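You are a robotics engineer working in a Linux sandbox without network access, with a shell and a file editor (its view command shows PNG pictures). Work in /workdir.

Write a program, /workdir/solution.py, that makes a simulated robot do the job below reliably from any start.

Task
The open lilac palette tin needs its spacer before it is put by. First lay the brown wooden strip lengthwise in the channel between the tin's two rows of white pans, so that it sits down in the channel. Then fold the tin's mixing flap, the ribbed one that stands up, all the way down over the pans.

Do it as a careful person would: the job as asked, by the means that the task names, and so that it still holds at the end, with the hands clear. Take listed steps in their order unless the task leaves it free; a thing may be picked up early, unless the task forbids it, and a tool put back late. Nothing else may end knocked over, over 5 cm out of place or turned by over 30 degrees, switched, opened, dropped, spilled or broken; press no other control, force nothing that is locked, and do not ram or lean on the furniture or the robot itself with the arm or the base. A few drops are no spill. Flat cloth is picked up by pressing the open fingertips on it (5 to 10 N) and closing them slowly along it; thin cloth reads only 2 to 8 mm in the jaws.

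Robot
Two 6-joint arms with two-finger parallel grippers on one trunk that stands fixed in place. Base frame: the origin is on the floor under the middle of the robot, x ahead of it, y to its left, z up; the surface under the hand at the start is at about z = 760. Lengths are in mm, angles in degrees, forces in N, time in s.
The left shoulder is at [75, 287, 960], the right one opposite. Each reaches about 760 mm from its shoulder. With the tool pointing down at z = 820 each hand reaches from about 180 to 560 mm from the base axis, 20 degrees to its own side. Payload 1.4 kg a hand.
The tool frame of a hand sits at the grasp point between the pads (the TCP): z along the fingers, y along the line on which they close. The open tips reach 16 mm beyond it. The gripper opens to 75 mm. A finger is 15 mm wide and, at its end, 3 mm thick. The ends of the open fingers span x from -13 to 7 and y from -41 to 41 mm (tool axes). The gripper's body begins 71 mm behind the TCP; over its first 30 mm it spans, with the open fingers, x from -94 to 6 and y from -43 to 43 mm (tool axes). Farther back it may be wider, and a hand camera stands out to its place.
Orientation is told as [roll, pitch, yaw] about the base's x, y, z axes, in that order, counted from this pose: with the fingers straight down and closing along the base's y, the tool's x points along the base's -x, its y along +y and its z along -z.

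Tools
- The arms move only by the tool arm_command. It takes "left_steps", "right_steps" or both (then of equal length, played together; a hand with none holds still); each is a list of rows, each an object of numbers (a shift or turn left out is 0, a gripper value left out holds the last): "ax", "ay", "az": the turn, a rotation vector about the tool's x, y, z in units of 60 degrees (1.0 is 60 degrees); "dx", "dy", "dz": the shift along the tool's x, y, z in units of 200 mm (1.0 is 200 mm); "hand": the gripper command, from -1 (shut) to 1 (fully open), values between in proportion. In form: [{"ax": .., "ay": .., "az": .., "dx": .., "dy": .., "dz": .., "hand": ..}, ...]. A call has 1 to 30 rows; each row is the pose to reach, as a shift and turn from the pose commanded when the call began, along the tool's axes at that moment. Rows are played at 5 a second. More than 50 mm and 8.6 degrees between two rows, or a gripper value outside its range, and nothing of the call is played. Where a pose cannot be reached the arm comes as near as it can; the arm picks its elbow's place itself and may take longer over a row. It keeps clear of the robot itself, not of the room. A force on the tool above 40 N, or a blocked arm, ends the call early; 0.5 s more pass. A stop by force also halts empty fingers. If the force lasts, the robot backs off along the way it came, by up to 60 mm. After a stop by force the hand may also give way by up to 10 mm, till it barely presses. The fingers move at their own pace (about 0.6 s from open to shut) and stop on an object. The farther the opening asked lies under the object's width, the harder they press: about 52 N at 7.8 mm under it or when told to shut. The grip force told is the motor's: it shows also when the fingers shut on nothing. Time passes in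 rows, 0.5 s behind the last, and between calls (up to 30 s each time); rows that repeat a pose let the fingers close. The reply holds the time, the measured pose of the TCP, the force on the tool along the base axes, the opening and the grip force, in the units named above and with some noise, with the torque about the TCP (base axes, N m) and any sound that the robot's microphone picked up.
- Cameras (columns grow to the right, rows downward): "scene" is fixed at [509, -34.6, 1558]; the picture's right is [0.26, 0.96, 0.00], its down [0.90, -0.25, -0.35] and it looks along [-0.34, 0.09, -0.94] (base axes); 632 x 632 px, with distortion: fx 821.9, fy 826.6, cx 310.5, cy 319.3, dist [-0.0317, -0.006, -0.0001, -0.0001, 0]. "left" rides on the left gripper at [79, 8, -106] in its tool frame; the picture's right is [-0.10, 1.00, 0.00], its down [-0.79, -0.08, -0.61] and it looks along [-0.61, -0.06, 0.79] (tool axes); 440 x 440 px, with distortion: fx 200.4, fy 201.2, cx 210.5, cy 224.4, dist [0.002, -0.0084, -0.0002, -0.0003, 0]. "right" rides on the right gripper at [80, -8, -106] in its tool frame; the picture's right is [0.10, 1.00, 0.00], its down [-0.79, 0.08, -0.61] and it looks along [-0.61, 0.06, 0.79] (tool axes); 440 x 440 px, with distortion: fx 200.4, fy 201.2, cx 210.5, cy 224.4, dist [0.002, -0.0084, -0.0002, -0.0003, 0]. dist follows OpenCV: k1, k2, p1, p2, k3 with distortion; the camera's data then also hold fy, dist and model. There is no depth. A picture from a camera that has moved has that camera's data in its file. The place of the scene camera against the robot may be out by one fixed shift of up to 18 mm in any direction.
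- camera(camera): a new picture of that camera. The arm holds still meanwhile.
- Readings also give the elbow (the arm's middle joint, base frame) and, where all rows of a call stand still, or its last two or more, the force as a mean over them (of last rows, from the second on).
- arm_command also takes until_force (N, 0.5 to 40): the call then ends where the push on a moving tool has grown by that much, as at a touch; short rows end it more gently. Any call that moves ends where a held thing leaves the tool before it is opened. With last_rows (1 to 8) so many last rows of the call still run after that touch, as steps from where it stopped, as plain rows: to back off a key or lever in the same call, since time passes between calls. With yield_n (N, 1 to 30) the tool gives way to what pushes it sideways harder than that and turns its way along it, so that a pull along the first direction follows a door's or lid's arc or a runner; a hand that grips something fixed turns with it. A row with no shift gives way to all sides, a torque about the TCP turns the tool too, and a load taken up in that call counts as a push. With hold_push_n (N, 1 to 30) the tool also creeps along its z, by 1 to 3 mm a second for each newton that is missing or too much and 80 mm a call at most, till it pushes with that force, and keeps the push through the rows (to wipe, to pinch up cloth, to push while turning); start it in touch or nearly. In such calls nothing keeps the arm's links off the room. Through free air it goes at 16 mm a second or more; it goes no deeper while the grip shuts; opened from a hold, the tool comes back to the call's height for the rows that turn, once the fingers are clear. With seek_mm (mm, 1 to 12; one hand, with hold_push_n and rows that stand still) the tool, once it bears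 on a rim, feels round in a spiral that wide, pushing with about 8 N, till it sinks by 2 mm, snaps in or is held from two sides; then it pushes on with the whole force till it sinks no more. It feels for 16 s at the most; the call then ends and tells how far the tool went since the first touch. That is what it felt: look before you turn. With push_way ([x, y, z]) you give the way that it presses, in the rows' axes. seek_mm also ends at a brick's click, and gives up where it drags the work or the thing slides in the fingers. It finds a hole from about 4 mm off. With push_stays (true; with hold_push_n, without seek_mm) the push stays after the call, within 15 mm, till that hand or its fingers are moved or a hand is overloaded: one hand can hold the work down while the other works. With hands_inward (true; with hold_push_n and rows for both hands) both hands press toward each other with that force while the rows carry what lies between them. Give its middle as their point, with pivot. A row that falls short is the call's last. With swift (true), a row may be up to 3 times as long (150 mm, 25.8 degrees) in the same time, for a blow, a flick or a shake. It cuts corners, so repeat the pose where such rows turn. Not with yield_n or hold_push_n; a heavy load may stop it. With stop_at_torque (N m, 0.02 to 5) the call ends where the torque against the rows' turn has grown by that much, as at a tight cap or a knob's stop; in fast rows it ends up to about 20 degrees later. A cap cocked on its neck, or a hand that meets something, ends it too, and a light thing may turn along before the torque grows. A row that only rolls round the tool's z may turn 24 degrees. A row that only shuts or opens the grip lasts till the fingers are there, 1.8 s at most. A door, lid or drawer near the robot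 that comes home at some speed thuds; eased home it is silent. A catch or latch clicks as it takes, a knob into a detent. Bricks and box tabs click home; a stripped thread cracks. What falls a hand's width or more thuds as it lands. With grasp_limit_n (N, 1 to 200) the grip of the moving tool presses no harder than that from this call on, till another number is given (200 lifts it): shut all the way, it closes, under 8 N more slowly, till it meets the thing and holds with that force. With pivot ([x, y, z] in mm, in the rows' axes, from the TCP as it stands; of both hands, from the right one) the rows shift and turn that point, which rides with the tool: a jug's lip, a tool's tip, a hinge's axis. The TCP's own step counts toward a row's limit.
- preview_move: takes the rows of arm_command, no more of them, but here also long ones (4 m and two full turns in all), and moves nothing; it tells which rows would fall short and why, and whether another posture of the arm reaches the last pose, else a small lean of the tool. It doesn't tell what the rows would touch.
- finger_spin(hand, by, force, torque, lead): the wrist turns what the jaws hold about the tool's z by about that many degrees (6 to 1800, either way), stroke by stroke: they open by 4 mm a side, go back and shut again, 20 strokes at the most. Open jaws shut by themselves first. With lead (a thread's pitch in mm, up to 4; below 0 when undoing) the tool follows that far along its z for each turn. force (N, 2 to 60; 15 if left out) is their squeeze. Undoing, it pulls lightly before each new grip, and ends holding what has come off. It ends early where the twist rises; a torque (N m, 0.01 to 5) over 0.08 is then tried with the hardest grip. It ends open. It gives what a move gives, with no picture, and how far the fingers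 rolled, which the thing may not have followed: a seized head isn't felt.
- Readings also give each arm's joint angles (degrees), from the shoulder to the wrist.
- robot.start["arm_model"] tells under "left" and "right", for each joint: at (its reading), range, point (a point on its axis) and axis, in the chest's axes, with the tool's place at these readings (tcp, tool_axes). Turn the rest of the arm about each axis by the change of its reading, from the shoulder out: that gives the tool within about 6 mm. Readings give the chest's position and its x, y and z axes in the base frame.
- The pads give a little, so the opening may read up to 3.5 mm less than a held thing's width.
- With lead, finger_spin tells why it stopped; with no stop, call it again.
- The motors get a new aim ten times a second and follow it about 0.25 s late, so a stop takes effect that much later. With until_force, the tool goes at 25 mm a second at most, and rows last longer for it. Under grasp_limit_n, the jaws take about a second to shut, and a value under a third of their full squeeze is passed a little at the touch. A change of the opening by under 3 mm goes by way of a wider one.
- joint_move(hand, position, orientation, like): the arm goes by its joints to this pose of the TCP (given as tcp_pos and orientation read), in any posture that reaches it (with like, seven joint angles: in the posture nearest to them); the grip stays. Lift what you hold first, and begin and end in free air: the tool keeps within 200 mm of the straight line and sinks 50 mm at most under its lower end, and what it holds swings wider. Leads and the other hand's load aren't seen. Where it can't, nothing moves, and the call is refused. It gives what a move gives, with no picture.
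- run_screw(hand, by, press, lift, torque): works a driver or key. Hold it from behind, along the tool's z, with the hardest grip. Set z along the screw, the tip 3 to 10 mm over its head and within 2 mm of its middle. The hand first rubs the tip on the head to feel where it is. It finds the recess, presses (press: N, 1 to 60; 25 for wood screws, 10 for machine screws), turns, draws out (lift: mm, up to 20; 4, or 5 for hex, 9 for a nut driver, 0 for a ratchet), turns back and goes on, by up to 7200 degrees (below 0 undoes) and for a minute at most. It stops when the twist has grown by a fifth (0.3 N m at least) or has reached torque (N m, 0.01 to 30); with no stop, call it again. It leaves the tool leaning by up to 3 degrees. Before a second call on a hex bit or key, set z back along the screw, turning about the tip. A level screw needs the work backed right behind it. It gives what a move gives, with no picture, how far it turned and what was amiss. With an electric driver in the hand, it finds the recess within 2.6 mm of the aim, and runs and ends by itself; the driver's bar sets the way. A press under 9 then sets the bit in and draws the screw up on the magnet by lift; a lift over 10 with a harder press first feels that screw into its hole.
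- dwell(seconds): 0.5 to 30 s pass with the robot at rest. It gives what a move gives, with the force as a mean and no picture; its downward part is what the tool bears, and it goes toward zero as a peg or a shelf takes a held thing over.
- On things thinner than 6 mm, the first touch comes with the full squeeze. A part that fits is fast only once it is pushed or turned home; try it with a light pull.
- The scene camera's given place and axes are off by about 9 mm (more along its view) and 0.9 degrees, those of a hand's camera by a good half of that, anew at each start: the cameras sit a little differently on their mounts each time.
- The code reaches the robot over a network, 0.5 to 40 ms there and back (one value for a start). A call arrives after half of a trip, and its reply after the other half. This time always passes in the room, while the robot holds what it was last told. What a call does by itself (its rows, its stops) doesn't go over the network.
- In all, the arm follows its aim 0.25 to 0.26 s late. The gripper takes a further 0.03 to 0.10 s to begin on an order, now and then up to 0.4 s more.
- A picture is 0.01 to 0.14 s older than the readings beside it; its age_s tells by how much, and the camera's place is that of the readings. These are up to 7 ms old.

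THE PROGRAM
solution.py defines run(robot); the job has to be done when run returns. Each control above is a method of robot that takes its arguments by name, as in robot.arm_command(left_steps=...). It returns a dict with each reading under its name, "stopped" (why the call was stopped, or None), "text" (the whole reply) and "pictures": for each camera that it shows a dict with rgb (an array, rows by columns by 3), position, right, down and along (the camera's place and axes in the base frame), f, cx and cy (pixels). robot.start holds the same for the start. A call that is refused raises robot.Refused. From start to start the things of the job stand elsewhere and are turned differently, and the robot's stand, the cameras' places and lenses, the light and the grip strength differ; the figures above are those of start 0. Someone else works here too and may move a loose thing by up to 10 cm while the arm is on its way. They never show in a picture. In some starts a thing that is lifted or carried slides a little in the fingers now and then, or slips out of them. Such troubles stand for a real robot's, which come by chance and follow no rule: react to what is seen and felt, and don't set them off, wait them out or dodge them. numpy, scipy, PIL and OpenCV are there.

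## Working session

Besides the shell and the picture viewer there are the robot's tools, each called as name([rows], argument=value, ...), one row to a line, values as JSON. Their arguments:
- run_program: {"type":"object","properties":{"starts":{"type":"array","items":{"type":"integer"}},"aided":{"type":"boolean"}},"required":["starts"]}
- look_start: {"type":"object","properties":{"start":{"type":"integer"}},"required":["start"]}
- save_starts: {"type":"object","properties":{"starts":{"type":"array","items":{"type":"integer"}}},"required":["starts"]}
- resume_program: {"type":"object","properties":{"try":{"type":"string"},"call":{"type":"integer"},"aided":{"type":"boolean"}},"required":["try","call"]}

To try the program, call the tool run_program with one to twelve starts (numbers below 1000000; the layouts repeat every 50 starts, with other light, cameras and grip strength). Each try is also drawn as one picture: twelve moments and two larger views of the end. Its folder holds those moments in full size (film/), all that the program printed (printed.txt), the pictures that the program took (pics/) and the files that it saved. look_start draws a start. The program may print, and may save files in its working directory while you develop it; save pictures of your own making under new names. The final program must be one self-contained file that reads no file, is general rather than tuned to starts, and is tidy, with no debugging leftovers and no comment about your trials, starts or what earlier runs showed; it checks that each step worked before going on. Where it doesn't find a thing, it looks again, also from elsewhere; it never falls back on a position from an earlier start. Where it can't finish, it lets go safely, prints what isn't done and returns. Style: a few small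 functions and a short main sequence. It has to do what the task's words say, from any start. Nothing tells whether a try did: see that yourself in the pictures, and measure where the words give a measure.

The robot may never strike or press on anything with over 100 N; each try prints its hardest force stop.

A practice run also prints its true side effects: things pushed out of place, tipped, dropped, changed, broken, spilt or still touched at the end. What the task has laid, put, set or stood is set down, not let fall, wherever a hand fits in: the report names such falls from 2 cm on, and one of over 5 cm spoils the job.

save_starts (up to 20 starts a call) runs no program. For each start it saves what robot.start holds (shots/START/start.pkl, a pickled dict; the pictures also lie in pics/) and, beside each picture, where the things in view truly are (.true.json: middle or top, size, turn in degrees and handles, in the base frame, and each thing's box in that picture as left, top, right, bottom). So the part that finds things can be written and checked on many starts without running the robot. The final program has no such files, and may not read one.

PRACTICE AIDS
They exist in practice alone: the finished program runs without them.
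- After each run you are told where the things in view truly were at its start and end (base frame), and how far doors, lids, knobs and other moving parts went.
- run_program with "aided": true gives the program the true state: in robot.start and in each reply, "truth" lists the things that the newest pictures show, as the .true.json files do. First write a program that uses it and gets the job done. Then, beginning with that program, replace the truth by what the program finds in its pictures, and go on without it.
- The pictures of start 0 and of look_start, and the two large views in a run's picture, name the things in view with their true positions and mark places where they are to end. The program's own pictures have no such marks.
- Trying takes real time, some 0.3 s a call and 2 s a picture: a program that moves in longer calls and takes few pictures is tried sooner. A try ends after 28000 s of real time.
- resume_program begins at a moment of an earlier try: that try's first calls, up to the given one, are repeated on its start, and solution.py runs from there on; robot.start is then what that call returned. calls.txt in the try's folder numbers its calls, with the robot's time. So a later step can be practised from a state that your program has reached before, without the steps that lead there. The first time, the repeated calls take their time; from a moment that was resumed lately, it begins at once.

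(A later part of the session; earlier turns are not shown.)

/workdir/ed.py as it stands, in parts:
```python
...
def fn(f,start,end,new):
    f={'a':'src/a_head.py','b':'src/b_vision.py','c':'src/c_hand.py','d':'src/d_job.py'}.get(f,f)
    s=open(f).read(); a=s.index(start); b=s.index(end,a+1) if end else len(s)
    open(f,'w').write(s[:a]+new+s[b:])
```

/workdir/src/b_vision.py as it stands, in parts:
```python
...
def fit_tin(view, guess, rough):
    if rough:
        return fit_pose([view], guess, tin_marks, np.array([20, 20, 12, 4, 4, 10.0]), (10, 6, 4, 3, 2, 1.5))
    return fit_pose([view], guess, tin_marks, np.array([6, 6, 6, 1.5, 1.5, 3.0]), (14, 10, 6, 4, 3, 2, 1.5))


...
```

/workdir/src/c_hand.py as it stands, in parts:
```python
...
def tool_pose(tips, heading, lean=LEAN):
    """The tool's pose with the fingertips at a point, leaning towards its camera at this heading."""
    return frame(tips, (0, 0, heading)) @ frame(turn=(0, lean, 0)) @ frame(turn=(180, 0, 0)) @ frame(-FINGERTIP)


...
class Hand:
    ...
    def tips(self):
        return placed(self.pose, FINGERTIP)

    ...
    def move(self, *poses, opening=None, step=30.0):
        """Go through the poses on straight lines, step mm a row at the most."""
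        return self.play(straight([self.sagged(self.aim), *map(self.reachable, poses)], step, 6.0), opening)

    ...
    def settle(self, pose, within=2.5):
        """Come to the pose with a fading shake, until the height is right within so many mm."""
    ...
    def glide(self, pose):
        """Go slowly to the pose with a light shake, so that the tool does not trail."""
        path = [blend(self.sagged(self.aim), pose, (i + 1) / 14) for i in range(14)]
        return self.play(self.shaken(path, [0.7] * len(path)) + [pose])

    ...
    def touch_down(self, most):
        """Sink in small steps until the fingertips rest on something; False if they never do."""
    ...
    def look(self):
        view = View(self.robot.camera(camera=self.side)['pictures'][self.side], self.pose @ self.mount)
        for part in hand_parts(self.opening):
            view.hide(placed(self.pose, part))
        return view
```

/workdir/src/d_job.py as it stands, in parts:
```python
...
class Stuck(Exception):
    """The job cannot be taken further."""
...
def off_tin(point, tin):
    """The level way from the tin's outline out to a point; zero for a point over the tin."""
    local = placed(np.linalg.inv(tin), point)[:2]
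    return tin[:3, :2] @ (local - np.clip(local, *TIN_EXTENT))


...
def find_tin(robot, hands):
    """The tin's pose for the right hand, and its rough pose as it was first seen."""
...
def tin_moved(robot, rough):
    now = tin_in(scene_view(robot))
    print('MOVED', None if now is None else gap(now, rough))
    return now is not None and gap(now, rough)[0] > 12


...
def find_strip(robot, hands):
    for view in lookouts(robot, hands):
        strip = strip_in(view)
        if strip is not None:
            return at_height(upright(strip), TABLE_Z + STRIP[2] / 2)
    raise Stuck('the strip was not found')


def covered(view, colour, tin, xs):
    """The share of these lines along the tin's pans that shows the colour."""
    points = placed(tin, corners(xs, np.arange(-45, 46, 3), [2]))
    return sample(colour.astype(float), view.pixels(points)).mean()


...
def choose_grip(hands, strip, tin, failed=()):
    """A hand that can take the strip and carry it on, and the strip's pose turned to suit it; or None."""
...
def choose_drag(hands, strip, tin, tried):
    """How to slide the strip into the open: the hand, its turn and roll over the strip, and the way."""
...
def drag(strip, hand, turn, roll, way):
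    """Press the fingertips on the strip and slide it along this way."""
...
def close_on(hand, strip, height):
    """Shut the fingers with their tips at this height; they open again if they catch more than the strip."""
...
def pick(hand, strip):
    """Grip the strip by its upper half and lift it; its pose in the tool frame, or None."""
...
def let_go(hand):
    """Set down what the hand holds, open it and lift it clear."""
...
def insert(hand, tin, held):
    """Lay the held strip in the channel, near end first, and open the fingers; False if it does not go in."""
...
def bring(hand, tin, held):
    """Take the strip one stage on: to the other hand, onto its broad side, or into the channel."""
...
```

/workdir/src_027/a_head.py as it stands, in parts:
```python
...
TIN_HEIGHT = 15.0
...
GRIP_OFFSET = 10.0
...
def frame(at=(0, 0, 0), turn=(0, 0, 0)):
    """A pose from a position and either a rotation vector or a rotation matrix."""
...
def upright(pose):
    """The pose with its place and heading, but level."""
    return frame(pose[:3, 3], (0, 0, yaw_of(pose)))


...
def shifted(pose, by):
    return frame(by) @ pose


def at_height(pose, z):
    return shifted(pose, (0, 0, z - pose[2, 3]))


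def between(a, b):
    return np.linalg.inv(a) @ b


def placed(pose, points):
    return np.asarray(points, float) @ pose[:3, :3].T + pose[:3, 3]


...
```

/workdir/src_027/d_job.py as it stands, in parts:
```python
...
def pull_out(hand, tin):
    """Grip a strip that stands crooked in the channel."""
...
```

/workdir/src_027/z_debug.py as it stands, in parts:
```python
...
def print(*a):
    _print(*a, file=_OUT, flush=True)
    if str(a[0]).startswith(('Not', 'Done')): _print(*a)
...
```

```bash
cd /workdir && cat src/b_vision.py; cat src/z_debug.py; cat x/fault.py; cat mkfault.py
```

```text
# ---------------------------------------------------------------- pictures

def camera_pose(picture):
    axes = np.stack([picture['right'], picture['down'], picture['along']], axis=1)
    return frame(picture['position'], Rotation.from_matrix(axes).as_matrix())


def sample(image, pixels):
    return map_coordinates(image, [pixels[..., 1], pixels[..., 0]], order=1, cval=0.0)


class View:
    """A picture with its camera's pose and the colour maps that the finders work on."""

    def __init__(self, picture, pose=None):
        self.pose = camera_pose(picture) if pose is None else pose
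        self.matrix = np.array([[picture['f'], 0, picture['cx']],
                                [0, picture.get('fy', picture['f']), picture['cy']], [0, 0, 1.0]])
        self.dist = np.array(picture.get('dist', np.zeros(5)), float)
        rgb = cv2.GaussianBlur(picture['rgb'].astype(np.float32), (0, 0), 0.6) + 8
        cast = np.median(rgb / rgb[..., 1:2], axis=(0, 1))
        red, green, blue = np.moveaxis(rgb / cast, 2, 0)
        self.dark = -(red + green + blue) / 3
        self.light = np.log(-self.dark)
        self.lilac = np.clip(np.log(blue / green) / 0.13, 0, 1)
        self.brown = np.clip(red - blue, 0, None)
        self.tint = np.clip(np.log(red / blue) / 0.5, 0, 1)
        self.wood = (self.tint > 0.8) & (np.abs(np.log(red / green) - 0.2) < 0.11)
        self.clear = np.ones(rgb.shape[:2], np.float32)

    def pixels(self, points):
        local = placed(np.linalg.inv(self.pose), points)
        x, y = np.moveaxis(local[..., :2] / np.maximum(local[..., 2:], 1.0), -1, 0)
        k1, k2, p1, p2, k3 = self.dist
        r = np.minimum(x * x + y * y, 3.0)
        bend = 1 + r * (k1 + r * (k2 + r * k3))
        bent = np.stack([x * bend + 2 * p1 * x * y + p2 * (r + 2 * x * x),
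                         y * bend + 2 * p2 * x * y + p1 * (r + 2 * y * y)], axis=-1)
        return bent * np.diag(self.matrix)[:2] + self.matrix[:2, 2]

    def rays(self, pixels):
        flat = cv2.undistortPoints(np.reshape(pixels, (-1, 1, 2)).astype(float), self.matrix, self.dist)
        return np.c_[flat[:, 0], np.ones(len(flat))] @ self.pose[:3, :3].T

    def on_level(self, pixels, z):
        """Where the rays through these pixels meet the level plane at height z."""
        rays, eye = self.rays(pixels), self.pose[:3, 3]
        return eye + rays * ((z - eye[2]) / np.minimum(rays[:, 2:], -1e-3))

    def hide(self, points, margin=2):
        """Leave the convex body with these corners out of all measurements."""
        hull = cv2.convexHull(np.clip(self.pixels(points), -2000, 2000).round().astype(np.int32))
        cv2.fillConvexPoly(self.clear, hull, 0.0)
        cv2.polylines(self.clear, [hull], True, 0.0, 2 * margin + 1)


def find_marks(view, pose, marks, reach):
    """Search across each mark (a bright line, or the outer edge of a colour) for its true place."""
    points, along, outward, kinds = marks
    at = view.pixels(placed(pose, points))
    normal = (view.pixels(placed(pose, points + along)) - at) @ [[0, 1], [-1, 0]]
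    side = np.sum(normal * (view.pixels(placed(pose, points + outward)) - at), axis=1, keepdims=True)
    normal *= np.where(side < 0, -1, 1) / (np.linalg.norm(normal, axis=1, keepdims=True) + 1e-9)
    steps = np.arange(-reach - 4, reach + 4.1, 0.25)
    lines = at[:, None] + steps[:, None] * normal[:, None]
    response = np.zeros(lines.shape[:2])
    for kind, image, order, usual in (('line', view.light, 2, 0.003), ('lilac', view.lilac, 1, 0.03),
                                      ('tint', view.tint, 1, 0.03), ('brown', view.brown, 1, 0.8),
                                      ('dark', view.dark, 1, 1.0)):
        chosen = kinds == kind
        if chosen.any():
            response[chosen] = -gaussian_filter1d(sample(image, lines[chosen]), 3.2, order=order) / usual
    response *= sample(view.clear, lines) > 0.99
    peaks = (response >= np.roll(response, 1, 1)) & (response >= np.roll(response, -1, 1))
    merit = np.where(peaks & (np.abs(steps) <= reach), response, 0) * np.exp(-0.5 * (steps / reach) ** 2)
    best = merit.argmax(axis=1)
    strength = np.clip(response[np.arange(len(at)), best], 0, 1) * (merit.max(axis=1) > 0)
    seen = sample(view.clear, at) > 0.99
    return at + steps[best, None] * normal, normal, strength * seen, seen


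def fit_pose(views, guess, marks_of, spread, reaches):
    """Fit a model's marks to pictures; spread says how far (mm, degrees) the guess may be out.

    Returns the pose and the share of the marks in sight that were found where it puts them.
    """
    change, share = np.zeros(6), 0.0
    pose_of = lambda x: guess @ frame(x[:3], x[3:])
    for reach in reaches:
        found = []
        for view in views:
            marks = marks_of(view, pose_of(change), reach)
            found.append((view, marks[0], *find_marks(view, pose_of(change), marks, reach)))
        misses = lambda x: np.concatenate([np.sum((view.pixels(placed(pose_of(x), points)) - at) * normal, axis=1)
                                           for view, points, at, normal, _, _ in found])
        strength, seen = (np.concatenate([entry[i] for entry in found]) for i in (4, 5))
        scale = 0.25 * reach

        def residuals(x):
            miss = misses(x)
            return np.r_[strength * miss / np.sqrt(1 + np.abs(miss / scale) ** 1.5), x / spread]
        change = least_squares(residuals, change, max_nfev=15).x
        share = np.sum((np.abs(misses(change)) < 1.0) & (strength > 0.4)) / max(seen.sum(), 0.35 * len(seen))
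    return pose_of(change), share


def as_marks(rows):
    return tuple(np.array(column) for column in zip(*rows))


# ---------------------------------------------------------------- the tin

def tin_marks(view, pose, reach):
    """The lid's outline and the rows' edges for a wide search; the white rims for a narrow one."""
    x, y = np.eye(3)[:2]
    eye = placed(np.linalg.inv(pose), view.pose[:3, 3])
    outline = [((108.0, v, 0), y, x) for v in range(-48, 49, 8)]
    outline += [((u, 63.5 * s, 0), x, s * y) for u in range(48, 97, 6) for s in (-1, 1)]
    rows = [(at, along, out, 'lilac') for at, along, out in outline if reach > 4 or (eye - at) @ out < 0]
    rows += [(at - out, along, out, 'line') for at, along, out in outline if reach <= 4 and (eye - at) @ out > 0]
    for s in (-1, 1):
        if reach > 4:
            rows += [((28.0 * s, v, 0), y, -s * x, 'lilac') for v in range(-50, 51, 10)]
            rows += [((9.0 * s, v, 0), y, s * x, 'lilac') for v in range(-50, 51, 10)]
            continue
        rows += [((u * s, PAN_PITCH * k + v, 0), y, x, 'line')
                 for k in range(-3, 4) for v in (-4, 0, 4) for u in (9.5, 27.5)]
        rows += [((u * s, np.clip(PAN_PITCH * (k - 3.5), -57.4, 57.4), 0), x, y, 'line')
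                 for k in range(8) for u in (14, 18.5, 23)]
        rows += [((u, 61.3 * s, 0), x, y, 'line') for u in range(-20, 21, 8) if eye[1] * s > 0]
    return as_marks(rows)


def spot_tin(view, yaws):
    """Search the table for the tin's pattern of lilac lid, channel and rims between white rows."""
    cell, middle = 2.5, np.array([430.0, 0.0, TABLE_Z + TIN_HEIGHT])
    u, v = np.meshgrid(np.arange(-32.5, 120.1, cell), np.arange(-75, 75.1, cell))
    pans = (np.abs(np.abs(u) - 18.5) < 10) & (np.abs(v) < 59)
    pattern = cv2.GaussianBlur(((u < 108) & (np.abs(v) < 63) & ~pans).astype(np.float32), (0, 0), 1)
    span = np.arange(-400, 400, cell)
    grid = np.stack([*np.meshgrid(span, span), np.zeros((len(span),) * 2)], axis=-1)
    lilac = cv2.GaussianBlur(view.lilac * view.clear, (0, 0), 1)
    best = (-1.0, None)
    for yaw in yaws:
        table = frame(middle, (0, 0, yaw))
        plan = cv2.remap(lilac, view.pixels(placed(table, grid)).astype(np.float32), None, cv2.INTER_LINEAR)
        match = cv2.matchTemplate(plan, pattern - pattern.mean(), cv2.TM_CCORR)
        _, score, _, (column, row) = cv2.minMaxLoc(match)
        if score > best[0]:
            best = (score, table @ frame((span[column] - u[0, 0], span[row] - v[0, 0], 0)))
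    return best[1]


def fit_tin(view, guess, rough):
    if rough:
        return fit_pose([view], guess, tin_marks, np.array([20, 20, 12, 4, 4, 10.0]), (10, 6, 4, 3, 2, 1.5))
    return fit_pose([view], guess, tin_marks, np.array([6, 6, 6, 1.5, 1.5, 3.0]), (14, 10, 6, 4, 3, 2, 1.5))


# ---------------------------------------------------------------- the strip

def strip_marks(view, pose, reach):
    """Points on those edges of the strip that make its outline in this view."""
    half, axes, rows = STRIP / 2, np.eye(3), []
    eye = placed(np.linalg.inv(pose), view.pose[:3, 3])
    for k, count in enumerate((26, 7, 4)):
        i, j = (k + 1) % 3, (k + 2) % 3
        for a, b in itertools.product((-1, 1), repeat=2):
            if (a * eye[i] > half[i]) != (b * eye[j] > half[j]):
                out = a * axes[i] + b * axes[j]
                rows += [(out * half + t * axes[k], axes[k], out * half * 0.1, 'tint' if reach > 2 else 'brown')
                         for t in np.linspace(2.5 - half[k], half[k] - 2.5, count)]
    return as_marks(rows)


def spot_strip(view):
    """Level poses of the wood-coloured patches that have about the strip's size, likeliest first."""
    mask = cv2.morphologyEx(view.wood.astype(np.uint8), cv2.MORPH_OPEN, np.ones((2, 2), np.uint8))
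    patches = []
    for contour in cv2.findContours(mask, cv2.RETR_EXTERNAL, cv2.CHAIN_APPROX_NONE)[0]:
        if cv2.contourArea(contour) < 120:
            continue
        points = view.on_level(contour, TABLE_Z + 0.7 * STRIP[2])[:, :2]
        (x, y), (length, width), yaw = cv2.minAreaRect(points.astype(np.float32))
        if width > length:
            length, width, yaw = width, length, yaw + 90
        if 75 < length < 165 and 8 < width < 45 and 180 < x < 680 and abs(y) < 480:
            patches.append((abs(length - 112), frame((x, y, TABLE_Z + STRIP[2] / 2), (0, 0, yaw))))
    return [pose for _, pose in sorted(patches, key=lambda patch: patch[0])]


def fit_strip(views, guess, spread=(15, 15, 10, 2, 2, 10)):
    return fit_pose(views, guess, strip_marks, np.array(spread, float), (14, 8, 5, 3, 2, 1.5))




# ---- development only
import pickle as _pk, time as _tm
np.set_printoptions(precision=1, suppress=True, linewidth=200)
_LOG = []
_OUT = open('trace.txt', 'w')
_print = print
def print(*a):
    _print(*a, file=_OUT, flush=True)
    if str(a[0]).startswith(('Not', 'Done')): _print(*a)
_FITS = []
class _Spy:
    def __init__(s, robot):
        s._r = robot; s.start = robot.start; s.Refused = robot.Refused
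        _LOG.append(('start', {}, robot.start, None))
    def __getattr__(s, name):
        f = getattr(s._r, name)
        def call(**kw):
            r = f(**kw)
            _LOG.append((name, kw, r, None))
            if name != 'camera':
                side = 'left' if 'left_steps' in kw or kw.get('hand') == 'left' else 'right'
                extra = [l for l in r['text'].split('\n') if not l.startswith(('left_', 'right_', 'chest', 'time_s', 'left joints', 'right joints')) and 'stops so far' not in l]
                print('   [%d]' % (len(_LOG) - 1), side[0], r['time_s'], r[side + '_tcp_pos'], r[side + '_orientation'], 'F', r[side + '_force'], 'w', r[side + '_grip_width'], r['stopped'] or '', extra or '')
            else:
                for p in r['pictures'].values(): p['call'] = len(_LOG) - 1
                print('   [%d] picture' % (len(_LOG) - 1), kw['camera'], [(t.get('centre'), t.get('yaw'), t.get('tilt'), t.get('now')) for t in r.get('truth', []) if t['name'] in ('wooden strip', 'mixing flap')])
            return r
        return call
_init = View.__init__
def _init2(self, picture, pose=None):
    _init(self, picture, pose); self.call = picture.get('call', 0); self.name = [k for k, p in _LOG[self.call][2]['pictures'].items() if p is picture][0]
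View.__init__ = _init2
_look = Hand.look
def _look2(self):
    v = _look(self)
    _LOG[-1] = _LOG[-1][:3] + (dict(pose=self.pose, cam=v.pose, opening=self.opening, sag=self.sag, joints=self.joints),)
    return v
Hand.look = _look2
_fit = fit_pose
def fit_pose(views, guess, marks_of, spread, reaches):
    pose, share = _fit(views, guess, marks_of, spread, reaches)
    name = getattr(marks_of, '__name__', '?')
    e = Rotation.from_matrix(pose[:3, :3]).as_euler('xyz', degrees=True)
    print('      fit', name, pose[:3, 3], e, '%.2f' % share)
    for v in views:
        _FITS.append(dict(call=v.call, camera=v.name, name=name, guess=guess, pose=pose, share=share, cam=v.pose, clear=np.packbits(v.clear > 0.5), spread=spread, reaches=reaches,
                          pixels=v.pixels(placed(pose, marks_of(v, pose, reaches[-1])[0]))))
    return pose, share
_run = run
def run(robot):
    try:
        _run(_Spy(robot))
    finally:
        print('cpu', _tm.process_time())
        _pk.dump((_LOG, _FITS), open('log.pkl', 'wb'))


_PLAN = {'lineup#0': [308.7, -123.5, 955.9, 257.6, 86.4, 1013.1], 'arrive#1': [318.9, -231.4, 956.0, 321.9, 85.2, 957.4], 'ledge#2': [286.1, -170.3, 1012.1, 357.4, 168.5, 957.0], 'askew#28': [304.1, -136.9, 956.5, 310.6, 120.1, 956.8], 'beside#29': [290.4, -164.1, 1018.9, 303.6, 136.7, 984.6], 'half#37': [326.1, -222.1, 956.4, 268.8, 53.5, 995.8], 'carry#25': [305.3, -134.3, 956.4, 359.0, 166.4, 957.1], 'blind#21': [331.8, -208.9, 956.0, 257.9, 87.8, 1002.0]}
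_F = {}
def _drop(hand):
    print('FAULT', _F.pop('f')); hand.grip(24); hand.grip(0)
_o = dict(line_up=line_up, sight=sight, scene_view=scene_view, run=run, route=route, dip_corner=dip_corner, fold_flap=fold_flap)
def line_up(hand, seen, x, roll):
    if _F.get('f') == 'ledge':
        seen = _o['line_up'](hand, seen, 1.2, roll)
        hand.glide(channel_pose(*seen, 1.5, 0, roll, 5)); hand.glide(channel_pose(*seen, 3, -4, 6, 1)); sight(hand, *seen)
        print('FAULT', _F.pop('f')); hand.grip(22); return None
    seen = _o['line_up'](hand, seen, x, roll)
    if _F.get('f') == 'lineup': _drop(hand)
    if _F.get('f') == 'askew':
        hand.move(channel_pose(seen[0] @ frame((6, 0, 0), (0, 0, 20)), seen[1], 0, 12, 0, 0)); _drop(hand)
    if _F.get('f') == 'beside':
        hand.move(channel_pose(seen[0], seen[1], 16, 12, 0, 0)); _drop(hand)
    if _F.get('f') == 'half':
        hand.move(channel_pose(seen[0] @ frame((0, -60, 0)), seen[1], 0, 18, 0, 0)); _drop(hand)
    return seen
def sight(hand, tin, held):
    if _F.get('f') == 'arrive': _drop(hand)
    return _o['sight'](hand, tin, held)
def scene_view(robot):
    v = _o['scene_view'](robot)
    if _F.get('f') == 'blind': v.lilac[:] = 0; v.wood[:] = False; v.light[:] = 0
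    return v
def carry(hand, tin):
    rise(hand, CARRY_Z)
    path = route(hand, hand.pose, carry_goal(hand, tin), tin)
    if path and _F.get('f') == 'carry' and hand.side == 'right':
        hand.move(path[0]); path = path[1:]
        if path: hand.move(blend(hand.pose, path[0], 0.5))
        _drop(hand)
    return path is not None and all(hand.holding and hand.move(pose) for pose in path) and hand.holding
def run(robot):
    here = list(robot.start['right_tcp_pos']) + list(robot.start['left_tcp_pos'])
    _F['f'] = min(_PLAN, key=lambda k: np.linalg.norm(np.subtract(_PLAN[k], here))).split('#')[0]
    _o['run'](robot)
import sys,pickle
plan={}
for a in sys.argv[1:]:
    n,f=a.split(':'); s=pickle.load(open(f'shots/{n}/start.pkl','rb')); plan[f+'#'+n]=list(s['right_tcp_pos'])+list(s['left_tcp_pos'])
open('x/fault.py','w').write('''

_PLAN = %r
_F = {}
def _drop(hand):
    print('FAULT', _F.pop('f')); hand.grip(24); hand.grip(0)
_o = dict(line_up=line_up, sight=sight, scene_view=scene_view, run=run, route=route, dip_corner=dip_corner, fold_flap=fold_flap)
def line_up(hand, seen, x, roll):
    if _F.get('f') == 'ledge':
        seen = _o['line_up'](hand, seen, 1.2, roll)
        hand.glide(channel_pose(*seen, 1.5, 0, roll, 5)); hand.glide(channel_pose(*seen, 3, -4, 6, 1)); sight(hand, *seen)
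        print('FAULT', _F.pop('f')); hand.grip(22); return None
    seen = _o['line_up'](hand, seen, x, roll)
    if _F.get('f') == 'lineup': _drop(hand)
    if _F.get('f') == 'askew':
        hand.move(channel_pose(seen[0] @ frame((6, 0, 0), (0, 0, 20)), seen[1], 0, 12, 0, 0)); _drop(hand)
    if _F.get('f') == 'beside':
        hand.move(channel_pose(seen[0], seen[1], 16, 12, 0, 0)); _drop(hand)
    if _F.get('f') == 'half':
        hand.move(channel_pose(seen[0] @ frame((0, -60, 0)), seen[1], 0, 18, 0, 0)); _drop(hand)
    return seen
def sight(hand, tin, held):
    if _F.get('f') == 'arrive': _drop(hand)
    return _o['sight'](hand, tin, held)
def scene_view(robot):
    v = _o['scene_view'](robot)
    if _F.get('f') == 'blind': v.lilac[:] = 0; v.wood[:] = False; v.light[:] = 0
    return v
def carry(hand, tin):
    rise(hand, CARRY_Z)
    path = route(hand, hand.pose, carry_goal(hand, tin), tin)
    if path and _F.get('f') == 'carry' and hand.side == 'right':
        hand.move(path[0]); path = path[1:]
        if path: hand.move(blend(hand.pose, path[0], 0.5))
        _drop(hand)
    return path is not None and all(hand.holding and hand.move(pose) for pose in path) and hand.holding
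def run(robot):
    here = list(robot.start['right_tcp_pos']) + list(robot.start['left_tcp_pos'])
    _F['f'] = min(_PLAN, key=lambda k: np.linalg.norm(np.subtract(_PLAN[k], here))).split('#')[0]
    _o['run'](robot)
''' % plan)
```

```bash
cd /workdir && ls; ls runs 2>/dev/null | tail -5; cat sm.py; grep -h "^TOP" $(find . -path '*02[6-8]*' -name trace.txt) | head -60
```

```text
__pycache__
base.py
build.sh
dev.py
ed.py
exp1.py
exp2.py
exp3.py
jl.py
kin.py
mkfault.py
mkresume.py
mont.py
pics
pj.py
refit.py
runs
shots
show.py
sm.py
solution.py
src
src_017
src_027
start0
summ.py
t1.py
t10.py
t2.py
t3.py
t4.py
t5.py
t6.py
t7.py
t8.py
t9.py
tmp
tr.py
tr2.sh
v0.py
x
029_start21
029_start25
029_start28
029_start29
029_start37
"""sm.py run : one compact line of events per start"""
import sys,glob,re
for d in sorted(glob.glob('runs/'+sys.argv[1]+'*'),key=lambda d:int(d.split('start')[1].split('_')[0])):
    o=[];tr='';t=''
    for l in open(d+'/trace.txt'):
        l=l.rstrip(); w=l.split()
        m=re.match(r'\s+\[(\d+)\] picture (\w+) (.*)',l)
        if m:
            c=m[1]; x=re.findall(r'\(\[([^\]]*)\], ([-\d.]+), (\S+), None\)',m[3])
            tr=(x[0][0]+' y'+x[0][1]).replace('.0','').replace(',','') if x else ''
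        elif l.startswith('      fit'):
            if float(w[-1])<0.62 : o.append(f'<{c}:{w[1][:3]} {w[-1]}>')
        elif l.startswith('   ['):
            t=w[2]
            if not re.search(r'w [\d.]+\s*$',l): o.append('{'+w[0]+re.sub(r".* w [\d.]+\s+",'',l)[:90]+'}')
        elif l.startswith('PICK held'): o.append(f'held@{c}'+re.sub(r'\s+',' ',l[9:])+'('+tr+')')
        elif l.startswith('PICK depth'): o.append('d%.1f w%s'%(float(w[2]),w[4]))
        elif l.startswith('PICK'): o.append('PICK %s %.1f'%(w[1][0],float(w[-1])))
        elif l.startswith('SIGHT'):
            v=list(map(float,re.findall(r'-?\d+\.\d*',l.split('tips')[0]))); o.append('s(%.1f,%.1f)'%(v[0],v[2]))
        elif l.startswith('TOP'):
            v=list(map(float,re.findall(r'-?\d+\.\d*',l))); o.append('TOP@%s x%.0f %.1f sv%.0f'%(c,v[0],v[2]-v[3],v[6]))
        elif l.startswith('WOOD'):
            if float(w[1])>0: o.append('WOOD %.2f'%float(w[1]))
        elif l.startswith(('MOVED','SETTLED','cpu')): pass
        else: o.append(re.sub(r'(\d\.\d)\d+',r'\1',re.sub(r'\s+',' ',l))[:(5 if l.startswith('Done') else 150)])
    x=re.sub(r'(\{\[\d+\]\W*\w+ hand out of reach[^}]*\} )+',lambda m:m[0][:m[0].index(']')+1]+'REACH x%d} '%m[0].count('{'),' '.join(o)).replace("['heard: thud']",'thud'); print(d[9:],f'[{t}s]',x if len(x)<900 else x[:750]+' ... '+x[-120:])
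TOP [-0.8 -4.9  3. ] less 1.8469658020613906 by survey [ 2.6 -8.5  6.1]
TOP [  2.1 -10.    2.6] less 1.491089540474718 by survey [ 2.4 -8.1  7.4]
TOP [ 2.1 -6.6  2.5] less 1.9742820387326674 by survey [ 1.9 -8.2  5.3]
TOP [-1.3 -9.3  5.8] less 1.8087353949729277 by survey [ 1.8 -8.5  7.4]
TOP [ 3.2 -6.9  2.9] less 2.6111158697477777 by survey [ 1.6 -8.4  9.2]
TOP [  1.3 -11.4   2.7] less 1.570060997472865 by survey [ 2.  -7.9  6.3]
TOP [ 1.1 -8.1  3.1] less 1.8347449613155504 by survey [ 2.  -8.7  6.9]
TOP [ 1.9 -5.5  2.7] less 2.81937672372419 by survey [ 2.  -7.4 10.5]
TOP [ 1.2 -7.   2.4] less 1.2359414260276935 by survey [ 2.8 -8.5  4.9]
TOP [-2.2 -8.4  3.1] less 0.0 by survey [-1.4 -9.4  7.1]
TOP [ 2.9 -6.7  3. ] less 1.8152222894199213 by survey [ 2.9 -8.   8.6]
TOP [ 4.6 -7.9  2.5] less 0.9027064023440516 by survey [ 2.8 -8.   3.4]
TOP [ 2.1 -7.8  3. ] less 1.655679814508062 by survey [ 2.8 -8.1  8.6]
TOP [ 6.  -8.1  3.2] less 3.160342462079825 by survey [ 2.4 -7.1  7.6]
TOP [ 0.8 -7.5  2.3] less 0.0 by survey [-0.7 -6.8  5.2]
TOP [-6.1 -6.4  2.7] less 0.0 by survey [-0.9 -9.   6.9]
TOP [ 3.4 -8.7  2.5] less 1.4648081495479346 by survey [ 1.8 -7.7  7.1]
TOP [ 1.  -8.1  2.9] less 2.8285555227021177 by survey [ 3.  -8.   9.9]
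TOP [-1.9 -5.7  2.3] less 0.0 by survey [ 0.4 -7.4  5.9]
TOP [ 0.5 -5.6  2.5] less 2.1730669389999093 by survey [ 2.1 -8.2  7.2]
TOP [-1.3 -7.5  2.9] less 0.0 by survey [ 1.4 -7.9 10. ]
TOP [ 4.2 -8.5  1.7] less 1.4212268536020929 by survey [ 1.7 -7.9  5.1]
TOP [ 0.4 -6.1  2.2] less 1.4703113225430116 by survey [ 1.5 -8.7  5.8]
TOP [ 0.6 -8.9  2.3] less 1.8770619669887765 by survey [ 2.2 -9.   4.4]
TOP [ 3.5 -5.7  3.7] less 3.4577977920488365 by survey [ 2.6 -8.7 11. ]
TOP [ 6.8 -9.6  1.9] less 1.7666484903726314 by survey [ 2.7 -7.2  5.5]
TOP [ 4.5 -7.8  2.4] less 1.5829205995040638 by survey [ 3.1 -8.7  6.2]
TOP [  6.1 -10.8   2.8] less 1.2761921288475833 by survey [ 2.4 -7.8  4.7]
TOP [ 1.9 -8.7  3.1] less 0.0 by survey [ 0.1 -9.3  4.9]
TOP [ 2.5 -7.5  3.1] less 1.888406033487172 by survey [ 2.8 -7.8  8.3]
```

```bash
cd /workdir && cat ed.py && cat > tmp/e.py <<'EOF'
import sys; sys.path.insert(0,'.')
from ed import *
fn('d','def press_home','def bring', '''def close_up(hand, tin):
    """The tin's pose from close by, or None."""
    tin, share = fit_tin(hand.look(), tin, rough=False)
    return upright(tin) if share > 0.7 else None


def press_home(hand, tin):
    """Press the fingertips down over the channel's middle; the tin's pose as seen from there, or None."""
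    hand.move(tin @ tool_pose((0, -GRIP_OFFSET, 60), -90), opening=5)
    hand.settle(tin @ tool_pose((0, -GRIP_OFFSET, 24), -90))
    near = close_up(hand, tin)
    tin = tin if near is None else near
    hand.settle(tin @ tool_pose((-1.5, -GRIP_OFFSET, 17), -90))
    hand.touch_down(36)
    return close_up(hand, tin)


''')
fn('d','def fetch','# ---------------------------------------------------------------- the flap', '''def pull_out(hand, tin):
    """Grip a strip that has jammed in the channel by what stands out of it, and lay it on the table."""
    hand.glide(shifted(hand.pose, (0, 0, 8)))
    hand.grip(34)
    if close_on(hand, tin @ frame(turn=(0, 0, -90)), tin[2, 3] + 3.5):
        bring(hand, tin, None)
    let_go(hand)


def fetch(robot, hands, tin, rough, failed, dragged):
    """Look for the strip and make one move with it; failed grips and earlier drags are not repeated."""
    strip = tin @ between(rough, find_strip(robot, hands))
    if not off_tin(strip[:3, 3], tin).any():
        strip = shifted(strip, (0, 0, TIN_HEIGHT))
    grip = choose_grip(hands, strip, tin, failed)
    if grip is None:
        slide = choose_drag(hands, strip, tin, dragged)
        dragged.append((strip, slide[-1]))
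        drag(strip, *slide)
        return
    hand, held = grip[0], pick(*grip)
    if not hand.holding:
        failed.append(grip)
    elif not tin_moved(robot, rough):
        bring(hand, tin, held)
    let_go(hand)


def lay_strip(robot, hands):
    """Get the strip seated in the channel; returns the tin's pose at the height where it was felt."""
    hand, failed, dragged = hands[1], [], []
    for _ in range(15):
        tin, rough = find_tin(robot, hands)
        view = hand.look()
        print('WOOD', covered(view, view.wood, tin, [0]))
        if covered(view, view.wood, tin, [0]) < 0.7:
            fetch(robot, hands, tin, rough, failed, dragged)
            continue
        near = press_home(hand, tin)
        if near is None:
            continue
        proud = hand.tips[2] - near[2, 3]
        print('TOP', placed(np.linalg.inv(near), hand.tips), 'less', 0.0, 'by survey', placed(np.linalg.inv(tin), hand.tips))
        if 0.5 < proud < 5:
            return at_height(near, hand.tips[2])
        if proud < 11:
            pull_out(hand, near)
        else:
            fetch(robot, hands, tin, rough, failed, dragged)
    raise Stuck('the strip would not go into the channel')


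''')
EOF
python3 tmp/e.py && python3 mkfault.py 0:lineup 1:arrive 2:ledge && sh build.sh x/fault.py && grep -n "def " src/d_job.py | tail -14
```

```text
def sub(f,*pairs):
    f={'a':'src/a_head.py','b':'src/b_vision.py','c':'src/c_hand.py','d':'src/d_job.py'}.get(f,f)
    s=open(f).read()
    for a,b in zip(pairs[::2],pairs[1::2]):
        assert s.count(a)==1,(s.count(a),a)
        s=s.replace(a,b)
    open(f,'w').write(s)
def fn(f,start,end,new):
    f={'a':'src/a_head.py','b':'src/b_vision.py','c':'src/c_hand.py','d':'src/d_job.py'}.get(f,f)
    s=open(f).read(); a=s.index(start); b=s.index(end,a+1) if end else len(s)
    open(f,'w').write(s[:a]+new+s[b:])
314:def channel_pose(tin, held, x, z, roll, dip):
320:def ends_of(hand, tin, held):
325:def line_up(hand, seen, x, roll):
338:def dip_corner(hand, seen, x, roll):
352:def slide_in(hand, seen, x, roll):
358:def insert(hand, tin, held):
379:def close_up(hand, tin):
385:def press_home(hand, tin):
396:def bring(hand, tin, held):
407:def pull_out(hand, tin):
416:def fetch(robot, hands, tin, rough, failed, dragged):
435:def lay_strip(robot, hands):
461:def fold_flap(hand, tin):
482:def run(robot):
```

run_program(starts=[0,1,2], aided=true)

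```text
start 0: the program ran to its end; ended at 583 s after 327 calls; force stops 0; side effects: pan tipped; pan was pushed out of place; pan was pushed out of place; pan was pushed out of place; pan was pushed out of place; pan was pushed out of place; picture: runs/030_start0/film.png
truly, at the start (base frame, mm): wooden strip middle [343.0, 111.0, 766.0], turned -154.0 degrees; pan rack channel top [409.0, -55.0, 765.0], turned -90.0 degrees; mixing flap middle [369.0, -55.0, 809.0], turned to 100.0 degrees (shut 0.0, open 184.0); pan rack spring tab middle [380.0, -105.0, 769.0], turned to -1.3 degrees (shut -5.0, open 12.0); pan rack spring tab middle [380.0, -88.0, 769.0], turned to -1.3 degrees (shut -5.0, open 12.0); half pan middle [390.0, -105.0, 770.0], turned -90.0 degrees; pan rack spring tab middle [380.0, -72.0, 769.0], turned to -1.3 degrees (shut -5.0, open 12.0); half pan middle [390.0, -88.0, 770.0], turned -90.0 degrees; half pan middle [390.0, -72.0, 770.0], turned -90.0 degrees; pan rack spring tab middle [380.0, -55.0, 769.0], turned to -1.3 degrees (shut -5.0, open 12.0); half pan middle [390.0, -55.0, 770.0], turned -90.0 degrees; pan rack spring tab middle [380.0, -38.0, 769.0], turned to -1.3 degrees (shut -5.0, open 12.0); half pan middle [390.0, -38.0, 770.0], turned -90.0 degrees; half pan middle [427.0, -105.0, 770.0], turned -90.0 degrees; pan rack spring tab middle [380.0, -22.0, 769.0], turned to -1.3 degrees (shut -5.0, open 12.0); half pan middle [427.0, -88.0, 770.0], turned -90.0 degrees
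truly, at the end (base frame, mm): wooden strip middle [359.0, -33.0, 771.0], turned -92.0 degrees; pan rack channel top [361.0, -34.0, 764.0], turned -93.0 degrees; mixing flap middle [318.0, -32.0, 806.0], turned to 106.4 degrees (shut 0.0, open 184.0); steel ruler middle [410.0, 490.0, 761.0], turned -89.0 degrees; half pan middle [399.0, -212.0, 767.0], turned -93.0 degrees; pencil middle [455.0, 469.0, 763.0], turned -93.0 degrees; paint tube middle [552.0, -389.0, 769.0], turned -91.0 degrees; paint tube middle [552.0, -333.0, 769.0], turned -89.0 degrees; paint tube middle [553.0, -413.0, 769.0], turned -86.0 degrees; paint tube middle [557.0, -358.0, 769.0], turned -86.0 degrees; paint tube middle [554.0, -306.0, 769.0], turned -90.0 degrees; watercolour paper sheet middle [545.0, 450.0, 760.0]; paint tube middle [550.0, -274.0, 769.0], turned -87.0 degrees; paint tube middle [562.0, -437.0, 769.0], turned -78.0 degrees; half pan middle [339.0, -85.0, 771.0], turned -93.0 degrees; tube cap middle [591.0, -389.0, 774.0], turned -91.0 degrees
truly, parts that move: mixing flap turns from 0 (shut) to 184 (open) degrees: 100 at the start, 99.7 to 106.4 on the way, 106.4 at the end; pan rack spring tab turns from -5 (shut) to 12 (open) degrees: -1.3 at the start, -1.3 to -1.3 on the way, -1.3 at the end; pan rack spring tab turns from -5 (shut) to 12 (open) degrees: -1.3 at the start, -1.3 to -1.3 on the way, -1.3 at the end; pan rack spring tab turns from -5 (shut) to 12 (open) degrees: -1.3 at the start, -1.3 to -1.3 on the way, -1.3 at the end; pan rack spring tab turns from -5 (shut) to 12 (open) degrees: -1.3 at the start, -1.3 to -1.3 on the way, -1.3 at the end; pan rack spring tab turns from -5 (shut) to 12 (open) degrees: -1.3 at the start, -1.3 to -1.3 on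 the way, -1.3 at the end; pan rack spring tab turns from -5 (shut) to 12 (open) degrees: -1.3 at the start, -1.3 to -1.3 on the way, -1.3 at the end; pan rack spring tab turns from -5 (shut) to 12 (open) degrees: -1.3 at the start, -1.8 to -1.3 on the way, -1.8 at the end
Not done: the strip is not laid and the flap is not folded (the strip would not go into the channel).

start 1: the program ran to its end; ended at 105 s after 66 calls; force stops 0; side effects: none; picture: runs/030_start1/film.png
truly, at the start (base frame, mm): wooden strip middle [308.0, 50.0, 765.0], turned -127.0 degrees; pan rack channel top [409.0, -105.0, 765.0], turned -90.0 degrees; mixing flap middle [369.0, -105.0, 809.0], turned to 100.0 degrees (shut 0.0, open 184.0); pan rack spring tab middle [380.0, -155.0, 769.0], turned to -1.3 degrees (shut -5.0, open 12.0); half pan middle [390.0, -155.0, 770.0], turned -90.0 degrees; pan rack spring tab middle [380.0, -138.0, 769.0], turned to -1.3 degrees (shut -5.0, open 12.0); half pan middle [390.0, -138.0, 770.0], turned -90.0 degrees; pan rack spring tab middle [380.0, -122.0, 769.0], turned to -1.3 degrees (shut -5.0, open 12.0); half pan middle [390.0, -122.0, 770.0], turned -90.0 degrees; half pan middle [427.0, -155.0, 770.0], turned -90.0 degrees; pan rack spring tab middle [380.0, -105.0, 769.0], turned to -1.3 degrees (shut -5.0, open 12.0); half pan middle [427.0, -138.0, 770.0], turned -90.0 degrees; half pan middle [390.0, -105.0, 770.0], turned -90.0 degrees; half pan middle [427.0, -122.0, 770.0], turned -90.0 degrees; pan rack spring tab middle [380.0, -88.0, 769.0], turned to -1.3 degrees (shut -5.0, open 12.0); pan rack spring tab middle [380.0, -55.0, 769.0], turned to -1.3 degrees (shut -5.0, open 12.0)
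truly, at the end (base frame, mm): wooden strip middle [399.0, -111.0, 770.0], turned -91.0 degrees; pan rack channel top [399.0, -109.0, 765.0], turned -91.0 degrees; mixing flap middle [399.0, -108.0, 777.0], turned to -0.0 degrees (shut 0.0, open 184.0); steel ruler middle [410.0, 440.0, 761.0], turned -89.0 degrees; pencil middle [455.0, 419.0, 763.0], turned -93.0 degrees; half pan middle [416.0, -159.0, 770.0], turned -91.0 degrees; paint tube middle [552.0, -383.0, 769.0], turned -89.0 degrees; half pan middle [417.0, -142.0, 770.0], turned -91.0 degrees; paint tube middle [550.0, -324.0, 769.0], turned -87.0 degrees; paint tube middle [554.0, -356.0, 769.0], turned -90.0 degrees; watercolour paper sheet middle [545.0, 400.0, 760.0]; paint tube middle [557.0, -408.0, 769.0], turned -86.0 degrees; paint tube middle [552.0, -439.0, 769.0], turned -91.0 degrees; eraser middle [465.0, 570.0, 766.0], turned -65.0 degrees; half pan middle [417.0, -126.0, 770.0], turned -91.0 degrees; paint tube middle [553.0, -463.0, 769.0], turned -86.0 degrees
truly, parts that move: mixing flap turns from 0 (shut) to 184 (open) degrees: 100 at the start, -0 to 100.1 on the way, -0 at the end; pan rack spring tab turns from -5 (shut) to 12 (open) degrees: -1.3 at the start, -1.3 to -1.3 on the way, -1.3 at the end; pan rack spring tab turns from -5 (shut) to 12 (open) degrees: -1.3 at the start, -1.3 to -1.3 on the way, -1.3 at the end; pan rack spring tab turns from -5 (shut) to 12 (open) degrees: -1.3 at the start, -1.3 to -1.3 on the way, -1.3 at the end; pan rack spring tab turns from -5 (shut) to 12 (open) degrees: -1.3 at the start, -1.3 to -1.3 on the way, -1.3 at the end; pan rack spring tab turns from -5 (shut) to 12 (open) degrees: -1.3 at the start, -1.3 to -1.3 on the way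, -1.3 at the end; pan rack spring tab turns from -5 (shut) to 12 (open) degrees: -1.3 at the start, -1.3 to -1.3 on the way, -1.3 at the end; pan rack spring tab turns from -5 (shut) to 12 (open) degrees: -1.3 at the start, -1.3 to -1.3 on the way, -1.3 at the end
Done: the strip lies in the channel and the flap is down.

start 2: the program ran to its end; ended at 371 s after 189 calls; force stops 0; side effects: none; picture: runs/030_start2/film.png
truly, at the start (base frame, mm): wooden strip middle [322.0, 123.0, 765.0], turned -19.0 degrees; pan rack channel top [459.0, -55.0, 765.0], turned -90.0 degrees; mixing flap middle [419.0, -55.0, 809.0], turned to 100.0 degrees (shut 0.0, open 184.0); half pan middle [440.0, -5.0, 770.0], turned -90.0 degrees; half pan middle [440.0, -22.0, 770.0], turned -90.0 degrees; half pan middle [477.0, -5.0, 770.0], turned -90.0 degrees; half pan middle [440.0, -38.0, 770.0], turned -90.0 degrees; half pan middle [477.0, -22.0, 770.0], turned -90.0 degrees; half pan middle [440.0, -105.0, 770.0], turned -90.0 degrees; half pan middle [440.0, -88.0, 770.0], turned -90.0 degrees; half pan middle [440.0, -55.0, 770.0], turned -90.0 degrees; half pan middle [477.0, -38.0, 770.0], turned -90.0 degrees; half pan middle [440.0, -72.0, 770.0], turned -90.0 degrees; palette tin middle [459.0, -55.0, 769.0], turned -90.0 degrees; pan rack middle [459.0, -55.0, 768.0], turned -90.0 degrees; half pan middle [477.0, -55.0, 770.0], turned -90.0 degrees
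truly, at the end (base frame, mm): wooden strip middle [460.0, -54.0, 770.0], turned 91.0 degrees; pan rack channel top [460.0, -52.0, 765.0], turned -89.0 degrees; mixing flap middle [460.0, -53.0, 777.0], turned to -0.0 degrees (shut 0.0, open 184.0); steel ruler middle [460.0, 490.0, 761.0], turned -89.0 degrees; pencil middle [505.0, 469.0, 763.0], turned -93.0 degrees; paint tube middle [602.0, -389.0, 769.0], turned -91.0 degrees; paint tube middle [602.0, -333.0, 769.0], turned -89.0 degrees; paint tube middle [603.0, -413.0, 769.0], turned -86.0 degrees; paint tube middle [607.0, -358.0, 769.0], turned -86.0 degrees; paint tube middle [604.0, -306.0, 769.0], turned -90.0 degrees; paint tube middle [600.0, -274.0, 769.0], turned -87.0 degrees; watercolour paper sheet middle [595.0, 450.0, 760.0]; half pan middle [479.0, -102.0, 770.0], turned -89.0 degrees; paint tube middle [612.0, -437.0, 769.0], turned -78.0 degrees; half pan middle [479.0, -85.0, 770.0], turned -89.0 degrees; eraser middle [515.0, 620.0, 766.0], turned -65.0 degrees
truly, parts that move: mixing flap turns from 0 (shut) to 184 (open) degrees: 100 at the start, -0 to 101.9 on the way, -0 at the end; pan rack spring tab turns from -5 (shut) to 12 (open) degrees: -1.3 at the start, -1.3 to -1.3 on the way, -1.3 at the end; pan rack spring tab turns from -5 (shut) to 12 (open) degrees: -1.3 at the start, -1.3 to -1.3 on the way, -1.3 at the end; pan rack spring tab turns from -5 (shut) to 12 (open) degrees: -1.3 at the start, -1.4 to -1.3 on the way, -1.3 at the end; pan rack spring tab turns from -5 (shut) to 12 (open) degrees: -1.3 at the start, -1.3 to -1.3 on the way, -1.3 at the end; pan rack spring tab turns from -5 (shut) to 12 (open) degrees: -1.3 at the start, -1.3 to -1.3 on the way, -1.3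 at the end; pan rack spring tab turns from -5 (shut) to 12 (open) degrees: -1.3 at the start, -1.4 to -1.3 on the way, -1.4 at the end; palette lid turns from 0 (shut) to 180 (open) degrees: 180 at the start, 180 to 180 on the way, 180 at the end
Done: the strip lies in the channel and the flap is down.
```

```bash
cd /workdir && sed -i 's/len(x)<900 else x\[:750\]/len(x)<2400 else x[:2200]/' sm.py && python3 sm.py 030; cat show.py
```

```text
start0 [583.1s] PICK r 1.9 d4.7 w13.7 held@26 [-11.4 -0.2 -2. ](341 107 795 y-154) ROLL 12 s(-4.6,21.4) L s(-1.0,4.4) s(-3.7,7.0) s(-1.4,8.8) FAULT lineup D <42:str 0.51> s(0.2,-4.6) S WOOD 1.00 TOP@65 x11 -4.0 sv-4 d12.7 w0.0 d4.5 w9.0 WOOD 1.00 <110:tin 0.61> <118:tin 0.59> WOOD 1.00 <128:tin 0.59> WOOD 1.00 WOOD 1.00 <170:tin 0.60> WOOD 1.00 <187:tin 0.56> WOOD 1.00 WOOD 1.00 <225:tin 0.60> WOOD 1.00 WOOD 1.00 WOOD 1.00 <273:tin 0.60> WOOD 1.00 <293:tin 0.61> WOOD 1.00 WOOD 1.00 Not done: the strip is not laid and the flap is not folded (the strip would not go into the channel).
start1 [104.5s] PICK r 1.9 d4.8 w13.7 held@23 [-9.9 -0.5 -2. ](306 48 789 y-127) ROLL 12 FAULT arrive <31:str 0.43> s(1.5,23.0) L D S WOOD 1.00 TOP@54 x15 2.4 sv3 {[60]thud} FLAP 4.1 wood 0.0 lilac 0.7 Done:
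start2 [370.6s] PICK r 1.3 d5.4 w13.7 held@25 [-9.9 -0.1 -1.4](321 121 796 y-18) ROLL 12 s(0.1,19.0) L s(2.3,5.3) s(1.5,7.6) s(4.4,0.3) FAULT ledge D S WOOD 0.98 TOP@56 x1 6.9 sv9 d4.9 w9.5 <81:str 0.50> PICK r 3.4 d4.6 w13.9 held@97 [-10. -0.4 -3.7](458 -193 792 y91) ROLL 12 s(-0.5,18.9) L s(-0.7,6.7) s(-2.9,8.0) D s(-1.0,-2.1) S s(0.4,-4.3) L s(-5.8,7.9) s(-2.7,8.1) D s(-1.1,-3.2) S s(-0.6,-8.3) s(0.8,-4.3) WOOD 1.00 TOP@140 x3 6.7 sv8 d-3.3 w0.0 d5.4 w0.1 d5.2 w0.0 WOOD 1.00 TOP@174 x3 2.2 sv4 {[183]thud} FLAP 2.1 wood 0.0 lilac 0.5 Done:
"""show.py run scale cols [crop=..] calls... : pictures with the fits drawn"""
import sys,pickle,glob,cv2,numpy as np
ims=[]; sc=float(sys.argv[1]); cols=int(sys.argv[2]); crop=None; plain=False
for a in sys.argv[3:]:
    if a.startswith('crop='): crop=list(map(int,a[5:].split(','))); continue
    if a=='plain': plain=True; continue
    run,calls=a.split(':'); d=sorted(glob.glob(f'/workdir/runs/{run}'))[-1]
    L,F=pickle.load(open(d+'/log.pkl','rb'))
    allc=[i for i,e in enumerate(L) if e[0]=='camera']
    if calls=='all': calls=allc
    elif '-' in calls: lo,hi=map(int,calls.split('-')); calls=[c for c in allc if lo<=c<=hi]
    else: calls=list(map(int,calls.split(',')))
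    for c in calls:
        p=list(L[c][2]['pictures'].values())[0]; k=sc*440/p['rgb'].shape[0]
        im=cv2.resize(np.ascontiguousarray(p['rgb'][...,::-1]),(int(440*sc),)*2,interpolation=cv2.INTER_CUBIC if k>1 else cv2.INTER_AREA); txt=f'{d.split("/")[-1]} {c}'
        for f in F:
            if f['call']==c:
                txt+=' %s %.2f'%(f['name'][:3],f['share'])
                if not plain:
                  for u in f['pixels']:
                    u=np.round((u+.5)*k-.5).astype(int)
                    if np.abs(u).max()<5000: cv2.circle(im,tuple(u.tolist()),1 if sc>1.6 else 0,(0,0,255) if f['name'][:3]=='tin' else (0,255,0),-1)
        if crop: im=im[int(crop[1]*sc):int(crop[3]*sc),int(crop[0]*sc):int(crop[2]*sc)].copy()
        cv2.putText(im,txt,(3,13),0,0.42,(0,0,0),3); cv2.putText(im,txt,(3,13),0,0.42,(0,255,255),1); ims.append(im)
while len(ims)%cols: ims.append(np.zeros_like(ims[0]))
cv2.imwrite('/workdir/tmp/a.png',np.vstack([np.hstack(ims[i:i+cols]) for i in range(0,len(ims),cols)]))
```

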